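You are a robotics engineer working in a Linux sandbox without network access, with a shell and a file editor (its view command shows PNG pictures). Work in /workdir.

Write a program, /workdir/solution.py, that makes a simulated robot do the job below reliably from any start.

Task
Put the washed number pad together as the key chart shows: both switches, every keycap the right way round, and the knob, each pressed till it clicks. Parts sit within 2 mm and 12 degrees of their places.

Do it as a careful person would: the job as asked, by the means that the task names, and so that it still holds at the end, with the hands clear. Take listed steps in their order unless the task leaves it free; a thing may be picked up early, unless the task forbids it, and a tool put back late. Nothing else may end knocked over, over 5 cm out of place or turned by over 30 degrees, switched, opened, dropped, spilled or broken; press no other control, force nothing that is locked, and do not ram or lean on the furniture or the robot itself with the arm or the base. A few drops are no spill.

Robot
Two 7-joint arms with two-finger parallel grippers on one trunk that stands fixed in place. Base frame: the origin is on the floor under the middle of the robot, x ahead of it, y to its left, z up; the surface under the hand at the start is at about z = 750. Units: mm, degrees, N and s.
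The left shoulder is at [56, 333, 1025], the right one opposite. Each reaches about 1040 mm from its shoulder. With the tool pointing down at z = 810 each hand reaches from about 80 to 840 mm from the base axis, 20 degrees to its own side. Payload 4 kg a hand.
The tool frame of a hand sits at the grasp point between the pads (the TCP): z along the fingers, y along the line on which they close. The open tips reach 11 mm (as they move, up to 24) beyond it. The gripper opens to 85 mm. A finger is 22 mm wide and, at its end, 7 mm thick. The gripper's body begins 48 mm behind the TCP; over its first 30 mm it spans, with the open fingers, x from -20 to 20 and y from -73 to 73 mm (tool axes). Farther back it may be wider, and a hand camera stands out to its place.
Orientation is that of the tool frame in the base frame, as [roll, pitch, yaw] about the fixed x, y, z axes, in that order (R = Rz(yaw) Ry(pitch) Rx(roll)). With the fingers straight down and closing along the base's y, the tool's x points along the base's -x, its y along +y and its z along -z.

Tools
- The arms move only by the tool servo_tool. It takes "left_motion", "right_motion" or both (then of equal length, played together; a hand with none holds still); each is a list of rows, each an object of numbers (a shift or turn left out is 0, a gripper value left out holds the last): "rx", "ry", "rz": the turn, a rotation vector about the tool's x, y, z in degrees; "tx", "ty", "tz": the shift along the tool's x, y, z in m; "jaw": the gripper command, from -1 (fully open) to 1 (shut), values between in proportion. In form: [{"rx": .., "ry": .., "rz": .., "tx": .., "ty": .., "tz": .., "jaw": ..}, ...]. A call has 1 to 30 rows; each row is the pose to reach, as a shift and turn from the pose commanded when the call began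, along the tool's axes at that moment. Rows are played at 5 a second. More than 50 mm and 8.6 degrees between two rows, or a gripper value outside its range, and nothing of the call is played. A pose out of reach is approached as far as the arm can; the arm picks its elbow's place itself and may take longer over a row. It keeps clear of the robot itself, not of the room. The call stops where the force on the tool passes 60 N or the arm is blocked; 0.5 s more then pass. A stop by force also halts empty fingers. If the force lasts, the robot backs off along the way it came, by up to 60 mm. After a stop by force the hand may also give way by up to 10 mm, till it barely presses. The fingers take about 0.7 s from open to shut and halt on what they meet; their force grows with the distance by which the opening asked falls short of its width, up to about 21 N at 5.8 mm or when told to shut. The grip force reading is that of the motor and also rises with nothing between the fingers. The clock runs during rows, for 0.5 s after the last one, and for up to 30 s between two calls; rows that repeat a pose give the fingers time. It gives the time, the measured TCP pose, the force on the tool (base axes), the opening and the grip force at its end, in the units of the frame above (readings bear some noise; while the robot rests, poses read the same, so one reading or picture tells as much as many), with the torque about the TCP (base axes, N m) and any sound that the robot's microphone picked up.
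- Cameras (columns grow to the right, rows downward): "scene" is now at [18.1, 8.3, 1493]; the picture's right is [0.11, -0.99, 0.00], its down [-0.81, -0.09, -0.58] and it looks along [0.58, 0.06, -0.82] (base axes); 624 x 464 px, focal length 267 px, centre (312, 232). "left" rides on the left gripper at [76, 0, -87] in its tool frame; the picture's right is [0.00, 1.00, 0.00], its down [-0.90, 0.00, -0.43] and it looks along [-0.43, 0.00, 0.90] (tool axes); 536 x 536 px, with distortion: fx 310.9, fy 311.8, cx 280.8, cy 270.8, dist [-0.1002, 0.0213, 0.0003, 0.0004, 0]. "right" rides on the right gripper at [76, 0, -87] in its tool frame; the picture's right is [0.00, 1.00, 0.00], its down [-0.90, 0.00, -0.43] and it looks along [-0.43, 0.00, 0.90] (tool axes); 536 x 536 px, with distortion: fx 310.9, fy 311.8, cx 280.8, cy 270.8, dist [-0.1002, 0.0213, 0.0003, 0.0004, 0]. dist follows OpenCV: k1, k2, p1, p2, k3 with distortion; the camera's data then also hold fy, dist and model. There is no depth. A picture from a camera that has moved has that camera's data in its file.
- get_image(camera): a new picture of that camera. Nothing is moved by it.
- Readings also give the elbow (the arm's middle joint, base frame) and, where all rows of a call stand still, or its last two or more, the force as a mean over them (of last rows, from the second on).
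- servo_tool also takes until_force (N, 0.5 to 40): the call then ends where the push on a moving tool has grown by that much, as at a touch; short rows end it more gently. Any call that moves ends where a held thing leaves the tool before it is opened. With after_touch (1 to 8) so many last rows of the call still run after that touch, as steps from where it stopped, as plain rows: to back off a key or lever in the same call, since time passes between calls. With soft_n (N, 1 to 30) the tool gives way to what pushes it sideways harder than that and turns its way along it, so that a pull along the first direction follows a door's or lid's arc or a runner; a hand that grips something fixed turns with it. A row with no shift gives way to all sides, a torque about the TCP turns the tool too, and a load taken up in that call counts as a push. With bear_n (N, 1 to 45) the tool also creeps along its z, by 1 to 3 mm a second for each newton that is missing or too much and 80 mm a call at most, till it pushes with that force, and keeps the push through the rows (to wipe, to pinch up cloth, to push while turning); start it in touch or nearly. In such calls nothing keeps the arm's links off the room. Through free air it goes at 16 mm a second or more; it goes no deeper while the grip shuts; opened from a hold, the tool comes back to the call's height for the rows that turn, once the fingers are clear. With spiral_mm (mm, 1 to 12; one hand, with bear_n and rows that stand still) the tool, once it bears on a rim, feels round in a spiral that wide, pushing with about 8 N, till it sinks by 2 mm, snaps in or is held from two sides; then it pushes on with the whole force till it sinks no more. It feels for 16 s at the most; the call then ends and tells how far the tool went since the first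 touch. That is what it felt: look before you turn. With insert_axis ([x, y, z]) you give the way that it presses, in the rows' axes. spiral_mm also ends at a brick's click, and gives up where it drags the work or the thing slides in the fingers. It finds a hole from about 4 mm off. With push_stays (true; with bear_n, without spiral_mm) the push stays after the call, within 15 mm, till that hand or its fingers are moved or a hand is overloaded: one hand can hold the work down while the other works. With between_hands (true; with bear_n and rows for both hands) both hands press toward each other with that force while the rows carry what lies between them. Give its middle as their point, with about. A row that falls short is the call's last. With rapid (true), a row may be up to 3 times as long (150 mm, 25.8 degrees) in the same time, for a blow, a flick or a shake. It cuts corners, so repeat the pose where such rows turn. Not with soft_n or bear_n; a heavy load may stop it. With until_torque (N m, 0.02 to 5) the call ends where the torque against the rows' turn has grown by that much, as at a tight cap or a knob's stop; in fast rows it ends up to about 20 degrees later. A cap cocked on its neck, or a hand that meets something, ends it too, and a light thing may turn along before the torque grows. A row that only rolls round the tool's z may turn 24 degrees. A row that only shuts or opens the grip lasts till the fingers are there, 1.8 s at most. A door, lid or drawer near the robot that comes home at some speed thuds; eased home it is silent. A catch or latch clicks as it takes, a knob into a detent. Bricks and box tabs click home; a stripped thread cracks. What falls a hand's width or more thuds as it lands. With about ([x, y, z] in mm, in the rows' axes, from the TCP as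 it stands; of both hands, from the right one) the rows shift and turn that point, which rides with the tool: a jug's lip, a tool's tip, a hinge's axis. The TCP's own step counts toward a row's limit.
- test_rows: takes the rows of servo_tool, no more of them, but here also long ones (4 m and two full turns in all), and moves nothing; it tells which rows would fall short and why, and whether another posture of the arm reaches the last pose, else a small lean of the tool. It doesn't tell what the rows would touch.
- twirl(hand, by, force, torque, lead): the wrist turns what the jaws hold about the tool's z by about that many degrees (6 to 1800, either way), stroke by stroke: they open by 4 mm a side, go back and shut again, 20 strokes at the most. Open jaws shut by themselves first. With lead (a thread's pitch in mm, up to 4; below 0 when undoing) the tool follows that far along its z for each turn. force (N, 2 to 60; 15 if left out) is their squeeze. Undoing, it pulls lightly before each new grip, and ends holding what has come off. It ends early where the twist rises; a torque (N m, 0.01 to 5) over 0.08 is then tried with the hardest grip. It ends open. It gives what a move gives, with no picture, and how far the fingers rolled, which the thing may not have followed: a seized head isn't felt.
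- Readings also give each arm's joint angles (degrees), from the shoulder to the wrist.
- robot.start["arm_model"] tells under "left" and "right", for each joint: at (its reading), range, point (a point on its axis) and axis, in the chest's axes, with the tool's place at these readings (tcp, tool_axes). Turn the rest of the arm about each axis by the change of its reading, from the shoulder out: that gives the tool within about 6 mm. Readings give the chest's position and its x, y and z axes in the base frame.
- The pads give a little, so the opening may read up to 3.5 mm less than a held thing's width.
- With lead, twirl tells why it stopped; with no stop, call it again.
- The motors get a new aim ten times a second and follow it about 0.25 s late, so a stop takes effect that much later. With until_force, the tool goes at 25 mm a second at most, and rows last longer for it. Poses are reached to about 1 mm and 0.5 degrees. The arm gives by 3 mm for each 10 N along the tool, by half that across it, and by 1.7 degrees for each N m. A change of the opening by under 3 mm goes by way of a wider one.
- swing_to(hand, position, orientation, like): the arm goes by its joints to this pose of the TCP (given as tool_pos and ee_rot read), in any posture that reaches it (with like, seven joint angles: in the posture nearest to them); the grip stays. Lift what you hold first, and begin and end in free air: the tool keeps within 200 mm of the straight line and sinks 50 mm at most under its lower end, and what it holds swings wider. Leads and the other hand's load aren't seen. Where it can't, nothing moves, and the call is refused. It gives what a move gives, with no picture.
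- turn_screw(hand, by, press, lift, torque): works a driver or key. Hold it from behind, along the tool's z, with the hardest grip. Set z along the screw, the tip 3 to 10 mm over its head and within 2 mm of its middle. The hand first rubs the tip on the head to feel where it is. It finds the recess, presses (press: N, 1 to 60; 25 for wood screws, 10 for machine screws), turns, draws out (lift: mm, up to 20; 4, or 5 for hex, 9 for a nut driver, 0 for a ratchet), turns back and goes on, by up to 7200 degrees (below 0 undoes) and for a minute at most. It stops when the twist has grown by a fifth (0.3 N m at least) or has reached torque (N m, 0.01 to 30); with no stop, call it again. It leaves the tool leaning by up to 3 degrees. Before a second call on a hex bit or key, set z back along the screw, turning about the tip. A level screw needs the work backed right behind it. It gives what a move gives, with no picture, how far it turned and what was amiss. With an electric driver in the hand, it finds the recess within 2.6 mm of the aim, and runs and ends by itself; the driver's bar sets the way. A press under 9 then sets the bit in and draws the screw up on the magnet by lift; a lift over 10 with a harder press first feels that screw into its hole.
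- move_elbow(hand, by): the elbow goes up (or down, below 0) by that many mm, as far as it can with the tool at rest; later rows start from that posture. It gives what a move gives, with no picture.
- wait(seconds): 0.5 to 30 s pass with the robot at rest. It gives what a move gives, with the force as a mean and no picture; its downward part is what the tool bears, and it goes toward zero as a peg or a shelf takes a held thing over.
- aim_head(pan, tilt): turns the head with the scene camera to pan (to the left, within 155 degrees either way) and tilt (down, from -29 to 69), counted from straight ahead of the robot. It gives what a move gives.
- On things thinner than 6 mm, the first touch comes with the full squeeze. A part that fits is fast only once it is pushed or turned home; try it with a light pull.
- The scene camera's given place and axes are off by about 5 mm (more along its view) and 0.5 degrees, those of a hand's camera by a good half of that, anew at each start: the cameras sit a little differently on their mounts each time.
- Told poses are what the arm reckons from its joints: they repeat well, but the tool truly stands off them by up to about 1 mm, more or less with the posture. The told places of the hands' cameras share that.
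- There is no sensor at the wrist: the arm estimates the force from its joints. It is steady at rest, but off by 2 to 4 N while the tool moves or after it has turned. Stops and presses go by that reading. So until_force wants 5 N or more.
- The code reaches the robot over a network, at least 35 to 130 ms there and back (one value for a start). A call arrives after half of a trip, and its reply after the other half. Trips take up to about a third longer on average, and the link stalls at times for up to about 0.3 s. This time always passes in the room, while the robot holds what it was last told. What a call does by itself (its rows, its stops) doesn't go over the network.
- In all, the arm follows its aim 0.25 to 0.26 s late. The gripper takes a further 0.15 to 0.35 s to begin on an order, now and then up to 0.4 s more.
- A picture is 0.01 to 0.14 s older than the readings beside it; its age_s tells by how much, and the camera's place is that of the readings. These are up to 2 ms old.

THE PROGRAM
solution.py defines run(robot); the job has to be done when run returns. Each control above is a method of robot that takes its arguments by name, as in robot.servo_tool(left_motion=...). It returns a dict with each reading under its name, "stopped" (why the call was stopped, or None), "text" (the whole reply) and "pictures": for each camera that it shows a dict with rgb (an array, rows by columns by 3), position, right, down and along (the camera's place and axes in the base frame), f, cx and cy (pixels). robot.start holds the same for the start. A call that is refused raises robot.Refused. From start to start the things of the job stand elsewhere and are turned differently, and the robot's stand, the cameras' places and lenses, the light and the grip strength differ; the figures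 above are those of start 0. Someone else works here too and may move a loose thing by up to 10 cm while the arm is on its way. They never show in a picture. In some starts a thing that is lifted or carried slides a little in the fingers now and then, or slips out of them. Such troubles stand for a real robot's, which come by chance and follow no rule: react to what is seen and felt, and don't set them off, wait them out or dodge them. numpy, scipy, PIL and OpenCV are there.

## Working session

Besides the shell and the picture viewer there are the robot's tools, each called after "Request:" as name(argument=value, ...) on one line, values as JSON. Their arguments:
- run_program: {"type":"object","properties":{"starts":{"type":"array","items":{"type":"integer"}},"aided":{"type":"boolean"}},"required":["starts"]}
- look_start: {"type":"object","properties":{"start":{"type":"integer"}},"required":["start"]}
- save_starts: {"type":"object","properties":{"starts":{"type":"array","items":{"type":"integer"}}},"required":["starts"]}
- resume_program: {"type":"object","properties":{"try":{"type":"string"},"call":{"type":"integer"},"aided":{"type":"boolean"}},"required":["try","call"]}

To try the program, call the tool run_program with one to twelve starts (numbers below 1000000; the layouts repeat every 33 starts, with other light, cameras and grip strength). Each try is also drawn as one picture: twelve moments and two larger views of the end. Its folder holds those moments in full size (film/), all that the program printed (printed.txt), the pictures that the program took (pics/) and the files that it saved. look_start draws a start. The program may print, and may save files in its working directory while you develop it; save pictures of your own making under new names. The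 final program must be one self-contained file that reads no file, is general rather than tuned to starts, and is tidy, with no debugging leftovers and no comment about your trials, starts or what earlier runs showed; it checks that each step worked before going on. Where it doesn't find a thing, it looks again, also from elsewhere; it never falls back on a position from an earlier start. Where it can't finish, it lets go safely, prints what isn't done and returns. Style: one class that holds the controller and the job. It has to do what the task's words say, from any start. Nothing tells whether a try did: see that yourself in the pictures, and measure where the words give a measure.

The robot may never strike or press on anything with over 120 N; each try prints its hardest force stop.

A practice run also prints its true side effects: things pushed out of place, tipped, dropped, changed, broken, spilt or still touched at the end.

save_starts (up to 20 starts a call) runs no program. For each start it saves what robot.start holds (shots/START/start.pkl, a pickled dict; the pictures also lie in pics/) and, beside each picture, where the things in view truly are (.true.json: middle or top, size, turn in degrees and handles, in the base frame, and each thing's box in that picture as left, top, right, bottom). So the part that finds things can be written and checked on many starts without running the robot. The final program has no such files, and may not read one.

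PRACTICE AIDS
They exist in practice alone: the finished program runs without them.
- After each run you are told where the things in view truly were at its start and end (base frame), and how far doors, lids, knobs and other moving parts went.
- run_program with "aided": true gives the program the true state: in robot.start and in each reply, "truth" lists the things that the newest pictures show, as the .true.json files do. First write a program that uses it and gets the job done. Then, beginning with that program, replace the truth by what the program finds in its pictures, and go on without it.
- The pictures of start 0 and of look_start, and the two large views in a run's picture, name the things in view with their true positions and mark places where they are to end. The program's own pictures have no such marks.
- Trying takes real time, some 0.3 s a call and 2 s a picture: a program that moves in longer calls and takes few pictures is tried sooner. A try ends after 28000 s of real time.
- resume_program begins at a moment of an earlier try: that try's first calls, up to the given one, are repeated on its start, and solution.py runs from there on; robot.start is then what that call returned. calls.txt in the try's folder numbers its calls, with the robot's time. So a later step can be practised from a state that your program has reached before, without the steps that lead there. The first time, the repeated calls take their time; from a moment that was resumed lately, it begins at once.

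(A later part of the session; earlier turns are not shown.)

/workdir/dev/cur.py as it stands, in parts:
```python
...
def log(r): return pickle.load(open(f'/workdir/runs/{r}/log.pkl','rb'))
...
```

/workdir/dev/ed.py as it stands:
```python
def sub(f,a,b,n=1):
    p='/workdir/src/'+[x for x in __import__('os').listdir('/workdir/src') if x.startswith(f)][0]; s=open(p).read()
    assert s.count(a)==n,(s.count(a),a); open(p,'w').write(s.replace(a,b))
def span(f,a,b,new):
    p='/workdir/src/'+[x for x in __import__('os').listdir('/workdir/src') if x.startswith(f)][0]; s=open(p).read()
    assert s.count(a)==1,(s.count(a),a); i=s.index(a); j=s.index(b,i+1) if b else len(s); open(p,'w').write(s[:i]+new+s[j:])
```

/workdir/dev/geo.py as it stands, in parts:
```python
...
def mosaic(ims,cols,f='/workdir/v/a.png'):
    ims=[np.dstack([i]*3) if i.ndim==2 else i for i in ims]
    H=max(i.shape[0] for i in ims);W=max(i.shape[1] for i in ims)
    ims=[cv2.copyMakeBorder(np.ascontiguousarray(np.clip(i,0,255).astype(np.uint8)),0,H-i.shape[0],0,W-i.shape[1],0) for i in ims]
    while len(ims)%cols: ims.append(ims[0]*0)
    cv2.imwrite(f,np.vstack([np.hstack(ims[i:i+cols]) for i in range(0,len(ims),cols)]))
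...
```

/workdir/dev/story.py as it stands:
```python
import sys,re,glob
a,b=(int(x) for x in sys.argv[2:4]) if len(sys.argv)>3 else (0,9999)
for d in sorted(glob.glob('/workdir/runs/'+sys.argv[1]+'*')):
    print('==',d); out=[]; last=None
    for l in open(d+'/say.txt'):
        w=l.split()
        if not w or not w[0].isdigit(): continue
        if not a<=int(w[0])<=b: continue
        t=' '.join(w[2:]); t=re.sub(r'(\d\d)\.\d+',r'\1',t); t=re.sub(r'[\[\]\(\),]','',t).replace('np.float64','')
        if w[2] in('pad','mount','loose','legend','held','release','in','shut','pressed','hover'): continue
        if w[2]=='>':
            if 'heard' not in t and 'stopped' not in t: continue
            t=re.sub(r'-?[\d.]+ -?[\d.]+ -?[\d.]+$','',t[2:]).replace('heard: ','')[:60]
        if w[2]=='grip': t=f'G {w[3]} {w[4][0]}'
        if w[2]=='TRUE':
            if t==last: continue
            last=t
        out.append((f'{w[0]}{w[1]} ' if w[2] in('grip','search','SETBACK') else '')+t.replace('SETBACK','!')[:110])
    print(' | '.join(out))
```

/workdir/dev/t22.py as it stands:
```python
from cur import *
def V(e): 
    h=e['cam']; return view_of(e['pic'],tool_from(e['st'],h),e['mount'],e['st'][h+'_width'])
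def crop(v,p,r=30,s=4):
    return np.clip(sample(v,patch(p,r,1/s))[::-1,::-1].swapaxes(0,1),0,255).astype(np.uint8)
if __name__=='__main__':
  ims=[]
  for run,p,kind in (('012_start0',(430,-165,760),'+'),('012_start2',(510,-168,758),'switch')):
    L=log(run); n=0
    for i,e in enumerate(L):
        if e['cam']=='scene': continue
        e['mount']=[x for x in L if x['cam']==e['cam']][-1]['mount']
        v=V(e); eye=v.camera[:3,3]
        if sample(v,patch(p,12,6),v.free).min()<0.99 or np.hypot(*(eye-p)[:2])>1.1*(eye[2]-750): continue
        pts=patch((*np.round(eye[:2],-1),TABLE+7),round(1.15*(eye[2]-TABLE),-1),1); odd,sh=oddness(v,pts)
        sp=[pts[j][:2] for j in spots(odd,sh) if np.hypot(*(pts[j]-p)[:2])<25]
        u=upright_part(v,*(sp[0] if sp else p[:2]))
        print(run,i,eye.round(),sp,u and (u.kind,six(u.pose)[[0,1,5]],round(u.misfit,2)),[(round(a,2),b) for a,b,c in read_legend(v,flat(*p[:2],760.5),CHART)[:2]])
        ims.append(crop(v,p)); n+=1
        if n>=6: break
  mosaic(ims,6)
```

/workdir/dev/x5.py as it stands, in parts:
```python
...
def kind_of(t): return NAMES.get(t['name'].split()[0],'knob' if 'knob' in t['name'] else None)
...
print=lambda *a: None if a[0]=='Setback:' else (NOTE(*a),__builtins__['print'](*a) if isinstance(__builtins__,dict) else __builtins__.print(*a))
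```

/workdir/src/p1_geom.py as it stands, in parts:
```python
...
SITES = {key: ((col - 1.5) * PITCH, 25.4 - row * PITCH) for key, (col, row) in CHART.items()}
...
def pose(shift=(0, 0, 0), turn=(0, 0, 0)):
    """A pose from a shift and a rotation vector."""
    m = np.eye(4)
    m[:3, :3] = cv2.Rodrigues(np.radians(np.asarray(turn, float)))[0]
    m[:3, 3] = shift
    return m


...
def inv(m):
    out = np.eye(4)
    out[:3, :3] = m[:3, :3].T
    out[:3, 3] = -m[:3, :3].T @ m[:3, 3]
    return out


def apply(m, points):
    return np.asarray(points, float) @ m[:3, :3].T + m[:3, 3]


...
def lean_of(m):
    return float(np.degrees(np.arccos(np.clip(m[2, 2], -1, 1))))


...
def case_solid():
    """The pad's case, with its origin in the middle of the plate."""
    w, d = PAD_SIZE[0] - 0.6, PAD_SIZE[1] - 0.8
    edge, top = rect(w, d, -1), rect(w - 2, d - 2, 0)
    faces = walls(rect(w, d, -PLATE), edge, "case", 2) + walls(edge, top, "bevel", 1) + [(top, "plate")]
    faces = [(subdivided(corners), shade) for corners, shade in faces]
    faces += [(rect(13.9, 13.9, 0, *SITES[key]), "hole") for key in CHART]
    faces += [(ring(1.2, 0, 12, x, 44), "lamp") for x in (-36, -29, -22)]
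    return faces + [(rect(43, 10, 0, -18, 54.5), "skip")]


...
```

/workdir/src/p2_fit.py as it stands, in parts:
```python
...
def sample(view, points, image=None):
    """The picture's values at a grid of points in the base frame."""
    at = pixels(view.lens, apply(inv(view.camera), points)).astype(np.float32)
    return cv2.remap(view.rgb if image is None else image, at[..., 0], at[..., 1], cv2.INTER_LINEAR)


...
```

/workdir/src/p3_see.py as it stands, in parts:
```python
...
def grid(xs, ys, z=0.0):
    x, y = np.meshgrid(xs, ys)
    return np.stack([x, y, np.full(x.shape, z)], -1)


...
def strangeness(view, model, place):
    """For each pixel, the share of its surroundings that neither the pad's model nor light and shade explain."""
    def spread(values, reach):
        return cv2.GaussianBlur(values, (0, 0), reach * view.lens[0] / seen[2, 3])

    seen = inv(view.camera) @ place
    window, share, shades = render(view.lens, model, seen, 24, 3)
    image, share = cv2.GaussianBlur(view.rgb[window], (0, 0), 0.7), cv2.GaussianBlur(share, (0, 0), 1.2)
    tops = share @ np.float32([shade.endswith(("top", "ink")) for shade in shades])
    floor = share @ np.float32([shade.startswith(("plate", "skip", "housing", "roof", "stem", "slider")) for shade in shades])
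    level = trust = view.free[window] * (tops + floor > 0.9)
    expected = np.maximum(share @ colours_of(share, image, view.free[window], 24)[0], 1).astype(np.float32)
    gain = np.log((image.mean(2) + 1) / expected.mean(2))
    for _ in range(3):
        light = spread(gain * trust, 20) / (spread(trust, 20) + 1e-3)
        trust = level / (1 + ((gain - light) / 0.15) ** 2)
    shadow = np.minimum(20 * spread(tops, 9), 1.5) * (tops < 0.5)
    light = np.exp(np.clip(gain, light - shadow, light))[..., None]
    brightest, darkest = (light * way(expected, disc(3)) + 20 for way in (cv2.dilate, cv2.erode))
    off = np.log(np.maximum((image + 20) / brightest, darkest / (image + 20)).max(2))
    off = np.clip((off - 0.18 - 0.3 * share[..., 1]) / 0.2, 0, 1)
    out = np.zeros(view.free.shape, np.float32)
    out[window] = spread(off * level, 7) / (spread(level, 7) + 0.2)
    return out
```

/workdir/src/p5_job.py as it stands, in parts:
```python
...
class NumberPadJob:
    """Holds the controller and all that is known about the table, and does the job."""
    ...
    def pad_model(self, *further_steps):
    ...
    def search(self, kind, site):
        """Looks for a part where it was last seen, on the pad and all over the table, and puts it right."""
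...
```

Request:
run_program(starts=[16,18,20,21,22,23,24,25], aided=true)

```text
start 16: the program ran to its end; ended at 1608 s after 1007 calls; force stops 0; side effects: none; picture: runs/026_start16/film.png
truly, at the start (base frame, mm): number pad middle [556.0, -14.0, 763.0], turned -93.0 degrees; loose key switch middle [551.0, -119.0, 758.0], turned -73.0 degrees; loose key switch middle [444.0, -136.0, 758.0], turned -82.0 degrees; lock keycap middle [653.0, 39.0, 755.0], turned -169.0 degrees; divide keycap middle [607.0, 247.0, 755.0], turned 55.0 degrees; times keycap middle [442.0, -52.0, 755.0], turned -89.0 degrees; minus keycap middle [542.0, 98.0, 755.0], turned -169.0 degrees; seven keycap middle [429.0, 67.0, 755.0], turned -59.0 degrees; eight keycap middle [480.0, 179.0, 755.0], turned 152.0 degrees; nine keycap middle [517.0, -94.0, 755.0], turned -177.0 degrees; plus keycap middle [434.0, -188.0, 755.0], turned 85.0 degrees; four keycap middle [473.0, 132.0, 755.0], turned -50.0 degrees; five keycap middle [615.0, -147.0, 755.0], turned -135.0 degrees; six keycap middle [524.0, 174.0, 755.0], turned -89.0 degrees; one keycap middle [503.0, -156.0, 755.0], turned 177.0 degrees; two keycap middle [560.0, 154.0, 755.0], turned 18.0 degrees
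truly, at the end (base frame, mm): number pad middle [556.0, -14.0, 763.0], turned -93.0 degrees; loose key switch middle [514.0, -40.0, 769.0], turned -93.0 degrees; lock keycap middle [583.0, 13.0, 778.0], turned -93.0 degrees; divide keycap middle [582.0, -6.0, 778.0], turned -93.0 degrees; times keycap middle [581.0, -25.0, 778.0], turned -93.0 degrees; minus keycap middle [580.0, -44.0, 778.0], turned -93.0 degrees; seven keycap middle [564.0, 14.0, 778.0], turned -93.0 degrees; eight keycap middle [563.0, -5.0, 778.0], turned -93.0 degrees; nine keycap middle [562.0, -24.0, 778.0], turned -93.0 degrees; plus keycap middle [552.0, -42.0, 778.0], turned -93.0 degrees; four keycap middle [545.0, 15.0, 778.0], turned -93.0 degrees; five keycap middle [544.0, -4.0, 778.0], turned -96.0 degrees; six keycap middle [543.0, -23.0, 778.0], turned -93.0 degrees; one keycap middle [526.0, 16.0, 778.0], turned -94.0 degrees; two keycap middle [525.0, -3.0, 778.0], turned -92.0 degrees; three keycap middle [524.0, -22.0, 778.0], turned -93.0 degrees
All parts have clicked home.

start 18: the program ran to its end; ended at 1803 s after 1143 calls; force stops 0; side effects: none; picture: runs/026_start18/film.png
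truly, at the start (base frame, mm): number pad middle [607.0, 6.0, 763.0], turned -86.0 degrees; loose key switch middle [708.0, 9.0, 758.0], turned -91.0 degrees; loose key switch middle [590.0, -100.0, 758.0], turned -88.0 degrees; lock keycap middle [786.0, 53.0, 755.0], turned 34.0 degrees; divide keycap middle [565.0, 243.0, 755.0], turned -143.0 degrees; times keycap middle [506.0, -136.0, 755.0], turned 45.0 degrees; minus keycap middle [659.0, 133.0, 755.0], turned -103.0 degrees; seven keycap middle [579.0, 86.0, 755.0], turned 85.0 degrees; eight keycap middle [501.0, 155.0, 755.0], turned -21.0 degrees; nine keycap middle [615.0, -134.0, 755.0], turned -167.0 degrees; plus keycap middle [480.0, -262.0, 755.0], turned 41.0 degrees; four keycap middle [657.0, 177.0, 755.0], turned -87.0 degrees; five keycap middle [708.0, -79.0, 755.0], turned -101.0 degrees; six keycap middle [619.0, 131.0, 755.0], turned -100.0 degrees; one keycap middle [534.0, -95.0, 755.0], turned -152.0 degrees; two keycap middle [479.0, 82.0, 755.0], turned -41.0 degrees
truly, at the end (base frame, mm): number pad middle [607.0, 5.0, 763.0], turned -86.0 degrees; lock keycap middle [631.0, 36.0, 778.0], turned -89.0 degrees; divide keycap middle [632.0, 17.0, 778.0], turned -87.0 degrees; times keycap middle [633.0, -2.0, 778.0], turned -89.0 degrees; minus keycap middle [634.0, -22.0, 778.0], turned -87.0 degrees; seven keycap middle [612.0, 34.0, 778.0], turned -86.0 degrees; eight keycap middle [613.0, 15.0, 778.0], turned -87.0 degrees; nine keycap middle [614.0, -4.0, 778.0], turned -85.0 degrees; plus keycap middle [606.0, -23.0, 778.0], turned -86.0 degrees; four keycap middle [593.0, 33.0, 778.0], turned -87.0 degrees; five keycap middle [594.0, 14.0, 778.0], turned -93.0 degrees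; six keycap middle [595.0, -5.0, 778.0], turned -86.0 degrees; one keycap middle [574.0, 32.0, 778.0], turned -82.0 degrees; two keycap middle [575.0, 13.0, 778.0], turned -87.0 degrees; three keycap middle [576.0, -6.0, 778.0], turned -86.0 degrees; enter keycap middle [568.0, -26.0, 778.0], turned -87.0 degrees
All parts have clicked home.

start 20: the program ran to its end; ended at 1160 s after 815 calls; force stops 0; side effects: none; picture: runs/026_start20/film.png
truly, at the start (base frame, mm): number pad middle [597.0, 43.0, 763.0], turned -90.0 degrees; loose key switch middle [567.0, -73.0, 758.0], turned -108.0 degrees; loose key switch middle [421.0, -111.0, 758.0], turned -85.0 degrees; lock keycap middle [589.0, 204.0, 755.0], turned -7.0 degrees; divide keycap middle [495.0, 253.0, 755.0], turned 116.0 degrees; times keycap middle [420.0, -30.0, 755.0], turned -156.0 degrees; minus keycap middle [630.0, 170.0, 755.0], turned -13.0 degrees; seven keycap middle [451.0, 113.0, 755.0], turned 64.0 degrees; eight keycap middle [433.0, 180.0, 755.0], turned -35.0 degrees; nine keycap middle [470.0, -44.0, 755.0], turned 113.0 degrees; plus keycap middle [477.0, -139.0, 755.0], turned -132.0 degrees; four keycap middle [496.0, 185.0, 755.0], turned -97.0 degrees; five keycap middle [607.0, -74.0, 755.0], turned 107.0 degrees; six keycap middle [643.0, 131.0, 755.0], turned -87.0 degrees; one keycap middle [466.0, -193.0, 755.0], turned -98.0 degrees; two keycap middle [542.0, 170.0, 755.0], turned -93.0 degrees
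truly, at the end (base frame, mm): number pad middle [597.0, 43.0, 763.0], turned -90.0 degrees; loose key switch middle [556.0, 14.0, 769.0], turned -90.0 degrees; lock keycap middle [623.0, 72.0, 778.0], turned -93.0 degrees; divide keycap middle [623.0, 53.0, 778.0], turned -91.0 degrees; times keycap middle [623.0, 33.0, 778.0], turned -90.0 degrees; minus keycap middle [623.0, 14.0, 778.0], turned -90.0 degrees; seven keycap middle [604.0, 72.0, 778.0], turned -96.0 degrees; eight keycap middle [604.0, 53.0, 778.0], turned -91.0 degrees; nine keycap middle [604.0, 33.0, 778.0], turned -91.0 degrees; plus keycap middle [594.0, 14.0, 778.0], turned -90.0 degrees; four keycap middle [585.0, 72.0, 778.0], turned -90.0 degrees; five keycap middle [585.0, 53.0, 778.0], turned -91.0 degrees; six keycap middle [585.0, 33.0, 778.0], turned -90.0 degrees; one keycap middle [566.0, 72.0, 778.0], turned -90.0 degrees; two keycap middle [566.0, 53.0, 778.0], turned -91.0 degrees; three keycap middle [566.0, 33.0, 778.0], turned -90.0 degrees
All parts have clicked home.

start 21: the program ran to its end; ended at 1376 s after 909 calls; force stops 0; side effects: none; picture: runs/026_start21/film.png
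truly, at the start (base frame, mm): number pad middle [645.0, -165.0, 763.0], turned -89.0 degrees; loose key switch middle [536.0, -181.0, 758.0], turned -61.0 degrees; loose key switch middle [625.0, -284.0, 758.0], turned 13.0 degrees; lock keycap middle [652.0, 10.0, 755.0], turned 170.0 degrees; divide keycap middle [581.0, 122.0, 755.0], turned -56.0 degrees; times keycap middle [490.0, -170.0, 755.0], turned 169.0 degrees; minus keycap middle [658.0, -42.0, 755.0], turned 24.0 degrees; seven keycap middle [469.0, -69.0, 755.0], turned -57.0 degrees; eight keycap middle [601.0, -61.0, 755.0], turned -170.0 degrees; nine keycap middle [508.0, -219.0, 755.0], turned -171.0 degrees; plus keycap middle [474.0, -352.0, 755.0], turned -98.0 degrees; four keycap middle [568.0, 43.0, 755.0], turned -120.0 degrees; five keycap middle [584.0, -281.0, 755.0], turned -75.0 degrees; six keycap middle [547.0, -117.0, 755.0], turned -112.0 degrees; one keycap middle [541.0, -339.0, 755.0], turned -169.0 degrees; two keycap middle [547.0, -4.0, 755.0], turned -76.0 degrees
truly, at the end (base frame, mm): number pad middle [645.0, -165.0, 763.0], turned -89.0 degrees; loose key switch middle [604.0, -194.0, 769.0], turned -90.0 degrees; loose key switch middle [670.0, -136.0, 769.0], turned -89.0 degrees; lock keycap middle [670.0, -136.0, 778.0], turned -90.0 degrees; divide keycap middle [670.0, -155.0, 778.0], turned -89.0 degrees; times keycap middle [670.0, -174.0, 778.0], turned -89.0 degrees; minus keycap middle [671.0, -193.0, 778.0], turned -90.0 degrees; seven keycap middle [651.0, -136.0, 778.0], turned -89.0 degrees; eight keycap middle [651.0, -155.0, 778.0], turned -89.0 degrees; plus keycap middle [642.0, -193.0, 778.0], turned -89.0 degrees; four keycap middle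 [632.0, -136.0, 778.0], turned -89.0 degrees; five keycap middle [632.0, -155.0, 778.0], turned -89.0 degrees; six keycap middle [632.0, -174.0, 778.0], turned -90.0 degrees; one keycap middle [613.0, -136.0, 778.0], turned -94.0 degrees; two keycap middle [613.0, -155.0, 778.0], turned -95.0 degrees; three keycap middle [613.0, -174.0, 778.0], turned -91.0 degrees
All parts have clicked home.

start 22: the program ran to its end; ended at 1037 s after 730 calls; force stops 0; side effects: none; picture: runs/026_start22/film.png
truly, at the start (base frame, mm): number pad middle [569.0, -133.0, 763.0], turned -90.0 degrees; loose key switch middle [547.0, -280.0, 758.0], turned -89.0 degrees; loose key switch middle [453.0, -254.0, 758.0], turned -68.0 degrees; lock keycap middle [716.0, -61.0, 755.0], turned 173.0 degrees; divide keycap middle [557.0, 60.0, 755.0], turned -88.0 degrees; times keycap middle [427.0, -300.0, 755.0], turned 13.0 degrees; minus keycap middle [596.0, -48.0, 755.0], turned -95.0 degrees; seven keycap middle [438.0, -47.0, 755.0], turned 94.0 degrees; eight keycap middle [465.0, -84.0, 755.0], turned 4.0 degrees; nine keycap middle [491.0, -223.0, 755.0], turned -147.0 degrees; plus keycap middle [426.0, -372.0, 755.0], turned -26.0 degrees; four keycap middle [504.0, 19.0, 755.0], turned -118.0 degrees; five keycap middle [648.0, -262.0, 755.0], turned -78.0 degrees; six keycap middle [632.0, 22.0, 755.0], turned -66.0 degrees; one keycap middle [509.0, -267.0, 755.0], turned -175.0 degrees; two keycap middle [512.0, -48.0, 755.0], turned 165.0 degrees
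truly, at the end (base frame, mm): number pad middle [569.0, -133.0, 763.0], turned -90.0 degrees; lock keycap middle [595.0, -104.0, 778.0], turned -90.0 degrees; divide keycap middle [595.0, -123.0, 778.0], turned -90.0 degrees; minus keycap middle [595.0, -161.0, 778.0], turned -90.0 degrees; seven keycap middle [576.0, -104.0, 778.0], turned -90.0 degrees; eight keycap middle [576.0, -123.0, 778.0], turned -90.0 degrees; plus keycap middle [566.0, -161.0, 778.0], turned -90.0 degrees; four keycap middle [557.0, -104.0, 778.0], turned -89.0 degrees; six keycap middle [557.0, -142.0, 778.0], turned -91.0 degrees; two keycap middle [538.0, -123.0, 778.0], turned -90.0 degrees; three keycap middle [538.0, -142.0, 778.0], turned -90.0 degrees; enter keycap middle [528.0, -161.0, 778.0], turned -90.0 degrees; zero keycap middle [519.0, -113.0, 778.0], turned -90.0 degrees; point keycap middle [519.0, -142.0, 778.0], turned -90.0 degrees; volume knob middle [621.0, -159.0, 776.0], turned -154.0 degrees; key chart middle [567.0, -460.0, 865.0], turned -87.0 degrees
All parts have clicked home.

start 23: the program ran to its end; ended at 1536 s after 796 calls; force stops 0; side effects: none; picture: runs/026_start23/film.png
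truly, at the start (base frame, mm): number pad middle [737.0, -58.0, 763.0], turned -95.0 degrees; loose key switch middle [698.0, -139.0, 758.0], turned -84.0 degrees; loose key switch middle [581.0, -175.0, 758.0], turned -102.0 degrees; lock keycap middle [737.0, 120.0, 755.0], turned 47.0 degrees; divide keycap middle [658.0, 125.0, 755.0], turned -97.0 degrees; times keycap middle [693.0, -191.0, 755.0], turned 151.0 degrees; minus keycap middle [809.0, 66.0, 755.0], turned 141.0 degrees; seven keycap middle [561.0, 55.0, 755.0], turned -88.0 degrees; eight keycap middle [592.0, 108.0, 755.0], turned -5.0 degrees; nine keycap middle [589.0, -92.0, 755.0], turned 146.0 degrees; plus keycap middle [597.0, -254.0, 755.0], turned -93.0 degrees; four keycap middle [636.0, 79.0, 755.0], turned -81.0 degrees; five keycap middle [779.0, -161.0, 755.0], turned 131.0 degrees; six keycap middle [688.0, 44.0, 755.0], turned -85.0 degrees; one keycap middle [616.0, -155.0, 755.0], turned -172.0 degrees; two keycap middle [623.0, -47.0, 755.0], turned -105.0 degrees
truly, at the end (base frame, mm): number pad middle [737.0, -59.0, 763.0], turned -95.0 degrees; loose key switch middle [765.0, -32.0, 769.0], turned -94.0 degrees; divide keycap middle [658.0, 125.0, 755.0], turned -97.0 degrees; times keycap middle [693.0, -191.0, 755.0], turned 151.0 degrees; minus keycap middle [809.0, 66.0, 755.0], turned 141.0 degrees; seven keycap middle [561.0, 55.0, 755.0], turned -88.0 degrees; eight keycap middle [592.0, 108.0, 755.0], turned -5.0 degrees; nine keycap middle [589.0, -92.0, 755.0], turned 146.0 degrees; plus keycap middle [597.0, -254.0, 755.0], turned -93.0 degrees; four keycap middle [636.0, 79.0, 755.0], turned -81.0 degrees; five keycap middle [779.0, -161.0, 755.0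], turned 131.0 degrees; six keycap middle [688.0, 44.0, 755.0], turned -85.0 degrees; one keycap middle [616.0, -155.0, 755.0], turned -172.0 degrees; two keycap middle [623.0, -47.0, 755.0], turned -105.0 degrees; three keycap middle [742.0, 181.0, 755.0], turned 144.0 degrees; enter keycap middle [693.0, -84.0, 778.0], turned -92.0 degrees
Stopped: no success with the part 'Num'. Not mounted: Num, 7, 3, ., /, +, *, -, 8, 9, 4, 5, 6, 1, 2, 0, knob

start 24: the program ran to its end; ended at 884 s after 525 calls; force stops 0; side effects: none; picture: runs/026_start24/film.png
truly, at the start (base frame, mm): number pad middle [720.0, 0.0, 763.0], turned -84.0 degrees; loose key switch middle [769.0, -88.0, 758.0], turned -61.0 degrees; loose key switch middle [596.0, -139.0, 758.0], turned -127.0 degrees; lock keycap middle [740.0, 133.0, 755.0], turned 121.0 degrees; divide keycap middle [684.0, 227.0, 755.0], turned -89.0 degrees; times keycap middle [591.0, -56.0, 755.0], turned 146.0 degrees; seven keycap middle [564.0, 15.0, 755.0], turned 85.0 degrees; eight keycap middle [634.0, 238.0, 755.0], turned 44.0 degrees; nine keycap middle [596.0, -102.0, 755.0], turned -169.0 degrees; plus keycap middle [601.0, -202.0, 755.0], turned -92.0 degrees; four keycap middle [702.0, 93.0, 755.0], turned -104.0 degrees; five keycap middle [722.0, -84.0, 755.0], turned -148.0 degrees; six keycap middle [650.0, 133.0, 755.0], turned -28.0 degrees; one keycap middle [643.0, -136.0, 755.0], turned -172.0 degrees; two keycap middle [611.0, 126.0, 755.0], turned -97.0 degrees; three keycap middle [759.0, 271.0, 755.0], turned -23.0 degrees
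truly, at the end (base frame, mm): number pad middle [720.0, 0.0, 763.0], turned -84.0 degrees; divide keycap middle [684.0, 227.0, 755.0], turned -89.0 degrees; times keycap middle [591.0, -56.0, 755.0], turned 146.0 degrees; minus keycap middle [804.0, 112.0, 755.0], turned -138.0 degrees; seven keycap middle [564.0, 15.0, 755.0], turned 85.0 degrees; eight keycap middle [634.0, 238.0, 755.0], turned 44.0 degrees; nine keycap middle [596.0, -102.0, 755.0], turned -169.0 degrees; plus keycap middle [601.0, -202.0, 755.0], turned -92.0 degrees; four keycap middle [702.0, 93.0, 755.0], turned -104.0 degrees; five keycap middle [722.0, -84.0, 755.0], turned -148.0 degrees; six keycap middle [650.0, 133.0, 755.0], turned -28.0 degrees; one keycap middle [643.0, -136.0, 755.0], turned -172.0 degrees; two keycap middle [611.0, 126.0, 755.0], turned -97.0 degrees; three keycap middle [759.0, 271.0, 755.0], turned -23.0 degrees; enter keycap middle [694.0, -132.0, 755.0], turned -108.0 degrees; zero keycap middle [576.0, 65.0, 755.0], turned -68.0 degrees
Stopped: too many setbacks. Not mounted: switch under Num, switch under Enter, Num, Enter, 7, 3, ., /, +, *, -, 8, 9, 4, 5, 6, 1, 2, 0, knob

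start 25: the program ran to its end; ended at 1711 s after 1104 calls; force stops 0; side effects: none; picture: runs/026_start25/film.png
truly, at the start (base frame, mm): number pad middle [694.0, 2.0, 763.0], turned -88.0 degrees; loose key switch middle [646.0, -118.0, 758.0], turned -109.0 degrees; loose key switch middle [539.0, -153.0, 758.0], turned 156.0 degrees; lock keycap middle [741.0, 98.0, 755.0], turned 108.0 degrees; divide keycap middle [590.0, 131.0, 755.0], turned -57.0 degrees; times keycap middle [518.0, -47.0, 755.0], turned 162.0 degrees; minus keycap middle [692.0, 121.0, 755.0], turned -84.0 degrees; seven keycap middle [527.0, 72.0, 755.0], turned -102.0 degrees; eight keycap middle [522.0, 175.0, 755.0], turned 173.0 degrees; nine keycap middle [597.0, -70.0, 755.0], turned 155.0 degrees; plus keycap middle [508.0, -206.0, 755.0], turned 128.0 degrees; four keycap middle [690.0, 175.0, 755.0], turned -89.0 degrees; five keycap middle [741.0, -121.0, 755.0], turned -65.0 degrees; six keycap middle [657.0, 78.0, 755.0], turned 19.0 degrees; one keycap middle [550.0, -99.0, 755.0], turned 176.0 degrees; two keycap middle [628.0, 119.0, 755.0], turned -90.0 degrees
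truly, at the end (base frame, mm): number pad middle [694.0, 2.0, 763.0], turned -88.0 degrees; lock keycap middle [719.0, 32.0, 778.0], turned -88.0 degrees; divide keycap middle [719.0, 13.0, 778.0], turned -89.0 degrees; times keycap middle [720.0, -6.0, 778.0], turned -88.0 degrees; minus keycap middle [720.0, -25.0, 778.0], turned -92.0 degrees; seven keycap middle [700.0, 31.0, 778.0], turned -88.0 degrees; eight keycap middle [700.0, 12.0, 778.0], turned -86.0 degrees; nine keycap middle [701.0, -7.0, 778.0], turned -83.0 degrees; plus keycap middle [692.0, -26.0, 778.0], turned -89.0 degrees; four keycap middle [681.0, 31.0, 778.0], turned -88.0 degrees; five keycap middle [681.0, 12.0, 778.0], turned -86.0 degrees; six keycap middle [682.0, -8.0, 778.0], turned -88.0 degrees; one keycap middle [662.0, 30.0, 778.0], turned -87.0 degrees; two keycap middle [662.0, 11.0, 778.0], turned -88.0 degrees; three keycap middle [663.0, -8.0, 778.0], turned -87.0 degrees; enter keycap middle [654.0, -27.0, 778.0], turned -88.0 degrees
truly, parts that move: silver laptop lid turns from 0 (shut) to 130 (open) degrees: -0 at the start, -0 to -0 on the way, -0 at the end; socket box switch turns from -12 (shut) to 12 (open) degrees: 12 at the start, 12 to 12 on the way, 12 at the end; bit case lid turns from 0 (shut) to 180 (open) degrees: 180 at the start, 180 to 180 on the way, 180 at the end
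All parts have clicked home.
```

```bash
cd /workdir; rm -rf src_bak2; cp -r src src_bak2; sed -i "s/if w\[2\]=='TRUE':/if w[2]=='TRUE':\n            t='T '+re.sub(r'-?[\\\\d.]+ -?[\\\\d.]+ 7\\\\d\\\\d ','',' '.join(t.split()[2:])).replace('.0','')/" dev/story.py; sed -i "s/out.append((f'{w\[0\]}{w\[1\]} ' if w\[2\] in('grip','search','SETBACK')/t=re.sub('stopped in row.*left the tool.*','LEFT',t); out.append((f'{w[0]}{w[1]} ' if w[2] in('grip','search')/" dev/story.py; for s in 23 24; do python3 dev/story.py 026_start$s | cut -c1-2600; done
```

```text
== /workdir/runs/026_start23
26p9 G switch r | == DROP switch 15 -74 | ! dropped | 34p9 search switch | T 83 -31 -9 -84 0 12 -85 -11 -82 112 | examined switch 652 -62 757 135 0.43 0.59 | set down switch 620 26 755 61 3 | 55p12 search switch | T 84 -32 -8 -84 0 -74 -124 -8 -6 0 | examined switch 620 25 757 0 0.25 0.17 | 65p16 G switch r | snap  | 86p18 G switch r | ! not gripped | ! not where it was seen | 94p19 search switch | T 28 -42 2 -95 0 -64 -183 -9 -19 0 | examined switch 559 20 757 0 0.53 0.31 | 104p23 G switch r | snap  | 127p25 G Enter r | snap  | 151p29 G Num l | set down Num 640 30 750 0.0 4 | 162p29 search Num | T -80 -106 -12 -95 0 | 171p32 G Num r | == DROP Num -33 30 | ! dropped | 180p32 search Num | T -57 45 -8 84 98 | stray Num False 28 24 17 20 0.01 | examined Num 785 -4.63 758 98 0.22 0.58 | ! not gripped | LEFT | 201p37 search Num | T -55 51 -9 91 98 | stray Num False -28 22 17 20 0.02 | examined Num 830 -25 758 98 0.55 0.04 | examined Num 827 -105 755 0 0.74 0.04 | examined Num 829 -21 758 98 0.53 0.04 | examined Num 803 -183 755 0 0.92 0.07 | examined Num 822 -103 758 98 0.78 0.05 | examined Num 666 29 755 0 0.84 0.09 | examined Num 778 273 755 0 0.92 -0.01 | examined Num 523 -437 755 0 0.34 -0.03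 | ! not found | 324p81 search Num | T -51 49 -11 91 98 | stray Num False 24 20 17 20 0.02 | examined Num 791 -7.23 758 98 0.21 0.59 | ! not gripped | 346p86 search Num | T -61 52 -9 95 98 | stray Num False -28 22 17 20 0.02 | examined Num 833 -30 758 98 1.03 0.05 | examined Num 834 -31 755 0 0.73 0.04 | examined Num 834 -37 758 98 0.66 0.05 | examined Num 872 -26 758 98 0.51 -0.01 | examined Num 665 29 758 98 0.77 0.1 | examined Num 843 130 758 98 0.88 0.01 | examined Num 710 278 758 98 0.93 -0.01 | examined Num 774 274 758 98 0.99 0.0 | examined Num 728 165 755 0 0.77 0.02 | examined Num 523 -441 755 0 0.24 -0.02 | ! not where it was seen | 483p135 search Num | T -54 51 -12 95 98 | stray Num False 11 14 16 7 0.31 | ! not gripped | 507p142 search Num | T -61 52 -9 95 98 | stray Num False 28 24 17 14 0.01 | examined Num 523 -438 755 0 0.31 -0.02 | examined Num 665 29 758 98 0.91 0.09 | examined Num 728 164 758 98 0.71 0.03 | examined Num 830 -23 758 98 0.57 0.04 | examined Num 699 153 755 0 1.03 0.03 | examined Num 774 276 758 98 0.98 0.0 | examined Num 837 146 758 98 0.82 0.06 | examined Num 838 137 758 98 0.96 0.16 | ! not found | 664p198 search Num | T -54 50 -12 95 98 | examined Num 523 -456 755 0 0.38 -0.02 | stray Num False 11 14 16 7 0.38 | ! not gripped | 690p205 search Num | T -61 52 -9 95 98 | stray Num False 20 18 17 9 0.02 | examined Num 523 -426 755 0 0.4
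== /workdir/runs/026_start24
26p9 G switch r | == DROP switch 22 -38 | ! dropped | 35p9 search switch | T 93 38 -9 -61 0 29 -42 4 -12 60 | stray switch False 24 -44 17 20 0.11 | examined switch 769 -87 757 0 0.21 0.19 | examined switch 696 -91 758 68 0.68 0.14 | examined switch 748 -68 756 112 0.68 0.03 | ! not gripped | LEFT | 63p18 search switch | T 93 40 -9 -61 0 29 -42 4 -19 61 | stray switch False 26 -46 17 14 0.11 | examined switch 780 -91 757 135 0.51 0.03 | examined switch 695 -92 758 68 0.74 0.14 | examined switch 747 -74 757 90 0.57 0.03 | examined switch 766 -138 757 0 0.28 0.22 | examined switch 634 77 757 90 0.69 -0.02 | examined switch 661 58 757 90 0.44 0.09 | examined switch 766 -138 757 0 0.3 0.19 | examined switch 812 131 757 90 0.33 0.1 | ! not gripped | 158p51 search switch | T 144 31 -10 -84 0 30 -43 3 -19 61 | stray switch False 26 -46 17 14 0.12 | examined switch 750 -81 757 90 0.55 0.17 | examined switch 742 -132 757 90 0.64 0.23 | examined switch 741 -134 756 112 0.57 0.31 | examined switch 775 -106 758 68 0.73 0.04 | examined switch 709 131 756 112 0.6 0.08 | examined switch 817 -64 756 112 0.4 0.05 | examined switch 824 -106 758 68 0.62 0.06 | examined switch 831 21 758 68 0.68 0.02 | examined switch 840 184 758 68 0.41 0.15 | ! not gripped | 252p84 search switch | T 150 27 -12 -84 0 35 -45 1 -19 61 | stray switch False 24 -46 17 14 0.13 | examined switch 890 -8.1 758 68 0.59 0.02 | examined switch 939 26 756 112 0.42 0.04 | examined switch 840 191 758 68 0.38 0.08 | ! not gripped | LEFT | 316p105 search switch | T 38 -44 1 -20 61 | ! the pad has moved | 323p108 search switch | T 29 -44 2 -20 61 | stray switch False 24 -46 17 9 0.15 | examined switch 696 -92 758 68 0.62 0.14 | examined switch 766 -138 757 0 0.23 0.18 | 341p116 G switch r | ! not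 gripped | LEFT | 350p117 G switch r | ! not gripped | LEFT | 361p118 G switch r | ! not gripped | ! out of reach | ! out of reach | 369p119 search switch | T  | examined switch 920 -4.34 756 112 0.47 0.08 | examined switch 920 -2.8 756 112 0.43 0.1 | stray switch False 24 -44 17 9 0.13 | examined switch 813 132 757 90 0.33 0.11 | ! not gripped | 410p131 search switch | examined switch 910 97 756 112 0.54 0.04 | stray switch False 22 -44 17 9 0.15 | examined switch 833 16 758 68 0.68 0.02 | examined switch 784 -158 757 0 0.26 0.25 | examined switch 818 -63 757 90 0.51 0.05 | examined switch 780 -94 757 90 0.67 0.04 | examined switch 848 291 757 90 0.27 0.22 | ! not gripped | 495p159 search switch | examined switch 941 29 757 90 0.47 0.0 | examined switch 940 39 757 90 0.25 -0.01 | ! not gripped | Stopped: too many s
```

```bash
cd /workdir; awk '$1>=190 && $1<=202 || $1>=336 && $1<=346' runs/026_start23/say.txt | grep 'hover\|shut'; awk '$1>=50 && $1<=63 || $1>=300 && $1<=316|| $1>=338 && $1<=369' runs/026_start24/say.txt | grep 'hover\|shut\|grip '; awk '$1>=84 && $1<=94' runs/026_start23/say.txt | cut -c1-150; cd dev; cat > t49.py <<'E'
import cur
from t22 import *
ims=[]
for run,S in (('026_start23',[(33,(785,-5,757)),(36,(785,-5,757)),(37,(785,-5,757)),(40,(791,-7,757)),(85,(791,-7,757)),(134,(750,-70,780)),(137,(750,-70,780)),(18,(620,25,757))]),('026_start24',[(10,(681,-33,772)),(11,(681,-33,772)),(109,(681,-33,772)),(110,(681,-33,772)),(13,(769,-88,757)),(116,(766,-138,757)),(117,(766,-138,757)),(118,(766,-138,757))])):
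    L=log(run)
    for i,p in S: ims.append(crop(V(L[i]),p,30,2.5)[...,::-1])
    del L
mosaic(ims,8)
E
python3 t49.py
```

```text
194 p37 hover [-64.0, 41.0, -7.0, 58.0, 14.0, -143.0] 32.68 150.95
200 p37 shut [0.76, -0.47, -0.49, 0.06, 0.3, 0.04] 0.0 22.1
338 p86 hover [-62.0, 46.0, -7.0, 55.0, 18.0, -135.0] 32.68 421.37
345 p86 shut [-1.43, 1.14, 1.43, 0.14, 0.0, -0.24] 0.0 25.0
55 p18 hover [24.0, -43.0, 7.0, 0.0, 0.0, -0.0] 35.2 120.67
62 p18 shut [0.68, 1.47, -3.1, 0.0, 0.3, -0.16] 0.0 28.1
309 p105 hover [33.0, -48.0, 7.0, 0.0, 0.0, -45.0] 35.5 141.69
315 p105 shut [1.03, 0.65, -1.83, -0.3, 0.2, 0.32] 0.0 28.0
338 p115 hover [146.0, 34.0, -6.0, 8.0, -29.0, 30.0] 29.76 451.81
341 p116 grip switch right [760.55, -131.52, 781.84, -13.41, -27.95, -50.04] False 390.97 0.16
346 p116 shut [-0.5, 0.63, -1.97, -0.18, -0.1, -0.13] 0.0 28.0
347 p116 hover [145.0, 33.0, -6.0, 9.0, -29.0, 32.0] 29.76 426.97
350 p117 grip switch right [765.36, -135.48, 781.84, -15.37, -27.3, -57.37] False 246.3 0.32
356 p117 shut [-0.74, 0.85, -2.76, -0.24, 0.1, 0.11] 0.0 28.2
357 p117 hover [149.0, 36.0, -4.0, 53.0, 19.0, -131.0] 30.5 197.5
361 p118 grip switch right [764.81, -136.49, 780.42, -49.02, 23.39, 121.32] False 171.54 0.25
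366 p118 shut [-0.68, 0.12, 0.21, 0.05, 0.1, 0.05] 0.0 30.2
367 p118 hover [155.0, 39.0, -4.0, 56.0, 16.0, -138.0] 30.5 207.54
86 p18 grip switch right [619.55, 25.22, 782.12, 12.48, 11.36, -94.8] True 21.47 0.25
91 p18 shut [0.87, 0.48, -0.06, -0.05, -0.3, 0.2] 0.0 26.2
91 p18 SETBACK not gripped
92 p18 hover [-75.0, -120.0, -6.0, 24.0, 23.0, -88.0] 24.2 38.92
94 p19 SETBACK not where it was seen
94 p19 search switch
```

View /workdir/v/a.png

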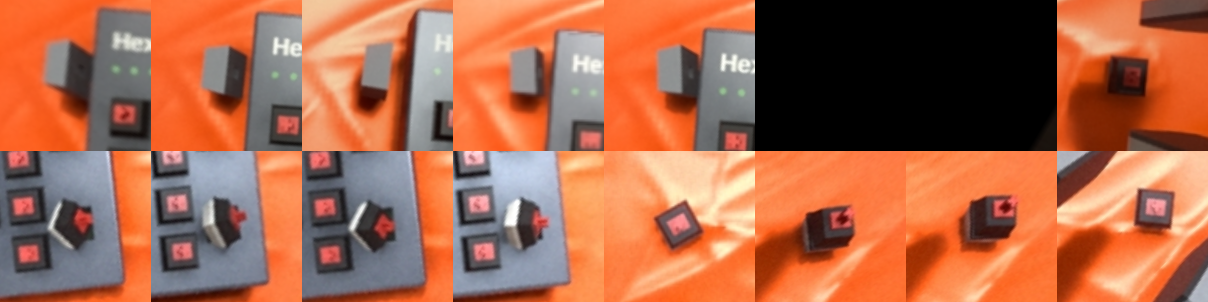

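```bash
cd /workdir/dev; cat > t50.py <<'E'
from cur import *
import re
R={}
for f in sorted(glob.glob('/workdir/runs/0[12]*/say.txt')):
    if int(f.split('/')[-2][:3])<12: continue
    g=None
    for l in open(f):
        w=l.split()
        if len(w)>3 and w[2]=='grip': v=eval(re.search(r'\[.*\]',l)[0]); g=(w[3],round(lean_of(pose(turn=v[3:]))),f.split('/')[-2])
        elif len(w)>3 and w[2]=='shut' and g:
            e=eval(re.search(r'\[.*\]',l)[0]); o=float(l.split(']')[1].split()[0]); k=g[0] if g[0] in('switch','knob') else 'cap'
            R.setdefault((k,g[1]),[]).append((o,e[2])); g=None
for k in sorted(R):
    v=R[k]; print(k,len(v),'fail',sum(o<9 for o,_ in v), ' '.join(f'{o}/{-e:.1f}' for o,e in v[-22:]) if k[0]=='switch' else '')
E
python3 t50.py; cat > t51.py <<'E'
import cur
from t22 import *
cur.NOTE=lambda *a:0
ims=[]
for run in ('025_start18','025_start20','026_start24'):
    L=log(run); I=[i for i,e in enumerate(L) if 'stray' in e][1:2]
    for i in I:
        job=NumberPadJob(SimpleNamespace(start={})); job.pad=L[i+1]['pad']; job.done=L[i]['done']
        for e in L[i-1:i+1]:
            v=V(e); s=strangeness(v,job.pad_model(),job.pad); g=apply(job.pad,grid(np.arange(-52,52,.55),np.arange(75,-75,-.55),6))
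            ims+=[np.clip(sample(v,g),0,255).astype(np.uint8)[...,::-1].copy(),cv2.cvtColor(np.clip(sample(v,g,s)*1000,0,255).astype(np.uint8),cv2.COLOR_GRAY2BGR)]
    del L
mosaic(ims,6)
E
python3 t51.py
```

```text
('cap', 0) 348 fail 2 
('cap', 8) 62 fail 0 
('cap', 15) 19 fail 0 
('cap', 22) 8 fail 0 
('cap', 30) 4 fail 0 
('cap', 37) 1 fail 0 
('knob', 0) 12 fail 0 
('knob', 15) 8 fail 0 
('switch', 0) 45 fail 0 11.5/0.9 12.5/-0.3 11.5/1.0 12.7/-0.6 12.0/0.5 12.6/0.1 12.6/-0.5 11.5/0.8 12.4/-0.4 11.5/0.6 11.5/0.6 12.1/-0.1 12.1/0.2 11.5/0.8 12.4/0.4 12.0/0.1 11.5/0.8 12.0/0.4 12.0/0.2 12.4/-0.9 12.1/0.5 12.4/-0.1
('switch', 8) 12 fail 1 12.5/-0.3 12.9/-0.1 12.2/0.0 12.2/-0.3 12.2/0.1 12.4/-0.3 12.8/-0.3 0.0/0.3 12.4/-0.1 12.4/-0.3 12.4/0.2 12.4/0.6
('switch', 15) 7 fail 1 12.9/0.2 13.2/-0.2 13.2/-0.0 12.8/0.1 12.9/-0.1 0.0/0.1 13.2/-0.8
('switch', 22) 2 fail 0 13.6/0.1 12.9/-0.1
('switch', 30) 3 fail 2 13.5/0.1 0.0/2.0 0.0/2.8
('switch', 44) 1 fail 1 0.0/-0.2
```

View /workdir/v/a.png

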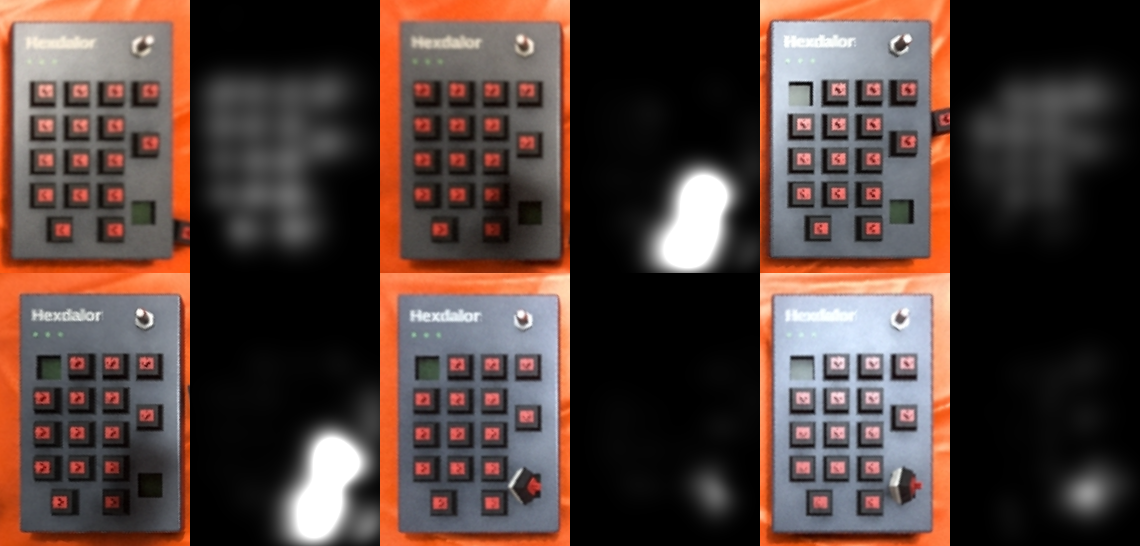

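```bash
cd /workdir/dev; cat > t52.py <<'E'
from t22 import *
S=[]
for d in sorted(glob.glob('/workdir/runs/02[56]*')):
    L=pickle.load(open(d+'/log.pkl','rb')); seen=set()
    for i,e in enumerate(L[:-1]):
        if 'stray' not in e or not e['truth']: continue
        pad=L[i+1]['pad']; k=e['stray']
        if abs(np.linalg.norm(V(L[i-1]).camera[:3,3]-pad[:3,3])-237)>12: continue
        T=[(apply(inv(pad),t['centre']),t['tilt']) for t in e['truth']+L[i-1]['truth'] if kind_of(t)==k]
        on=[(p,t) for p,t in T if p[2]>-2 and not (k=='switch' and not t and any(('switch',s) in e['done'] and np.hypot(*(p[:2]-SITES[s]))<3 for s in SITES))]
        if not T or k=='switch' and not on and len({tuple(p.round(-1)) for p,t in T})<2: continue
        key=(k,len(e['done']),tuple(on[0][0].round()//3) if on else i//60)
        if key in seen: continue
        seen.add(key); S.append(dict(name=d[-10:]+':'+str(i),kind=k,pad=pad,done=e['done'],e=L[i-1:i+1],on=on[:1]))
    del L
for c in pickle.load(open('stray.pkl','rb')):
    pad=c['e'][1]['pad']; S.append(dict(name=c['name'],kind=c['strays'][0][0],pad=pad,done=c['e'][1]['done'],e=c['e'],on=[(apply(inv(pad),t[1]),t[2]) for t in c['strays'] if t[1][2]>765]))
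pickle.dump(S,open('stray2.pkl','wb')); print(len(S),sum(bool(c['on']) for c in S))
E
python3 t52.py; cat > e9.py <<'E'
from ed import *
sub('p1','''*SITES[key]), "hole") for key''','''*SITES[key]), "hole" + key) for key''')
sub('p3','''    floor = share @ np.float32([shade.startswith(("plate", "skip", "housing", "roof", "stem", "slider")) for shade in shades])''','''    floor = share @ np.float32([shade.startswith(("plate", "hole", "skip", "housing", "roof", "stem", "slider"))
                                for shade in shades])''')
E
python3 e9.py; cat > t53.py <<'E'
from t22 import *
S=pickle.load(open('stray2.pkl','rb')); R=[]
G=np.vstack([grid(np.arange(-46, 47, 2), np.arange(-68, 69, 2), z) for z in (5,10,15,20)])
for c in S:
    job=NumberPadJob(SimpleNamespace(start={})); job.pad=c['pad']; job.done=c['done']
    R.append(np.array([sample(v,apply(job.pad,G),strangeness(v,job.pad_model(),job.pad)) for v in map(V,c['e'])]))
for name,f in (('geo',lambda s:np.sqrt(s.prod(0))),('harm',lambda s:2/(1/(s+1e-4)).sum(0)),('base',lambda s:np.sqrt(np.maximum(s-np.quantile(s,0.6,axis=(1,2),keepdims=True),0).prod(0))),('hb',lambda s:2/(1/np.maximum(s-np.quantile(s,0.6,axis=(1,2),keepdims=True),1e-4)).sum(0))):
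    t=[];fa=[]
    for c,s in zip(S,R):
        sc=f(s); d=np.min([np.linalg.norm(G[...,:2]-p[:2],axis=2) for p,_ in c['on']]+[G[...,0]*0+999],0)
        if c['on']: t.append((round(float(sc[d<10].max()),2),c['kind'],int(d.ravel()[sc.argmax()])))
        fa.append(round(float(sc[d>35].max()),2))
    print(name,*[f'{a}{b}/{e}' for a,b,e in sorted(t)[:14]],'| err',sorted(x[2] for x in t)[-10:],np.mean([x[2] for x in t]).round(1),'| false',sorted(fa)[-8:])
E
python3 t53.py; cd ..; grep -h -A9 'grip switch' runs/0{19,2}*/say.txt | grep ' grip \| in ' | awk '/grip/{t=sqrt(($9+0)^2+($10+0)^2)} / in /{printf "%d:%.1f ", t, $6}'
```

```text
86 49
geo 0.15/2 0.184/2 0.187/3 0.22*/5 0.224/3 0.23switch/1 0.24*/6 0.25//14 0.274/4 0.28*/6 0.29*/6 0.29*/6 0.37/5 0.3Num/2 | err [6, 6, 6, 6, 6, 6, 13, 14, 32, 84] 5.5 | false [0.26, 0.26, 0.26, 0.28, 0.29, 0.33, 0.46, 0.57]
harm 0.15/1 0.177/3 0.184/2 0.21*/5 0.21switch/3 0.224/3 0.24*/6 0.25//14 0.264/4 0.28*/6 0.28*/6 0.28+/32 0.29*/6 0.37/5 | err [6, 6, 6, 6, 6, 9, 13, 14, 32, 84] 5.7 | false [0.23, 0.23, 0.24, 0.26, 0.27, 0.3, 0.45, 0.57]
base 0.095/2 0.167/3 0.174/2 0.2*/5 0.214/3 0.22switch/1 0.23*/6 0.23switch/2 0.244/4 0.25//14 0.257/5 0.27*/6 0.27*/6 0.27*/6 | err [5, 6, 6, 6, 6, 6, 6, 13, 14, 32] 3.9 | false [0.24, 0.24, 0.25, 0.25, 0.25, 0.27, 0.29, 0.44]
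hb 0.095/1 0.157/3 0.174/2 0.2*/5 0.24/3 0.2switch/2 0.23*/6 0.23switch/2 0.244/4 0.25+/32 0.25//14 0.257/5 0.27*/6 0.27*/6 | err [5, 6, 6, 6, 6, 6, 9, 13, 14, 32] 4.0 | false [0.21, 0.21, 0.22, 0.22, 0.23, 0.25, 0.26, 0.43]
0:-2.3 0:-1.4 0:-2.5 0:-1.5 0:-1.7 11:-1.8 26:-1.3 0:-2.2 11:-2.5 0:-1.5 0:-2.3 0:-1.9 0:-1.4 0:-1.5 22:-2.1 0:-3.0 0:-2.6 20:-3.0 15:-1.6 12:-2.4 11:-2.1 0:0.0 0:0.0 12:-2.1 0:-1.5 11:-2.4 0:-1.9 8:-2.3 0:-1.6 0:-2.1 0:0.0 0:-2.3 12:-1.7 0:-1.6 0:-1.8 8:-1.2 22:-1.8 0:-2.5 16:-2.4 0:-1.5 15:-1.7 31:0.0 31:0.0 0:-2.5 11:-2.5 
```

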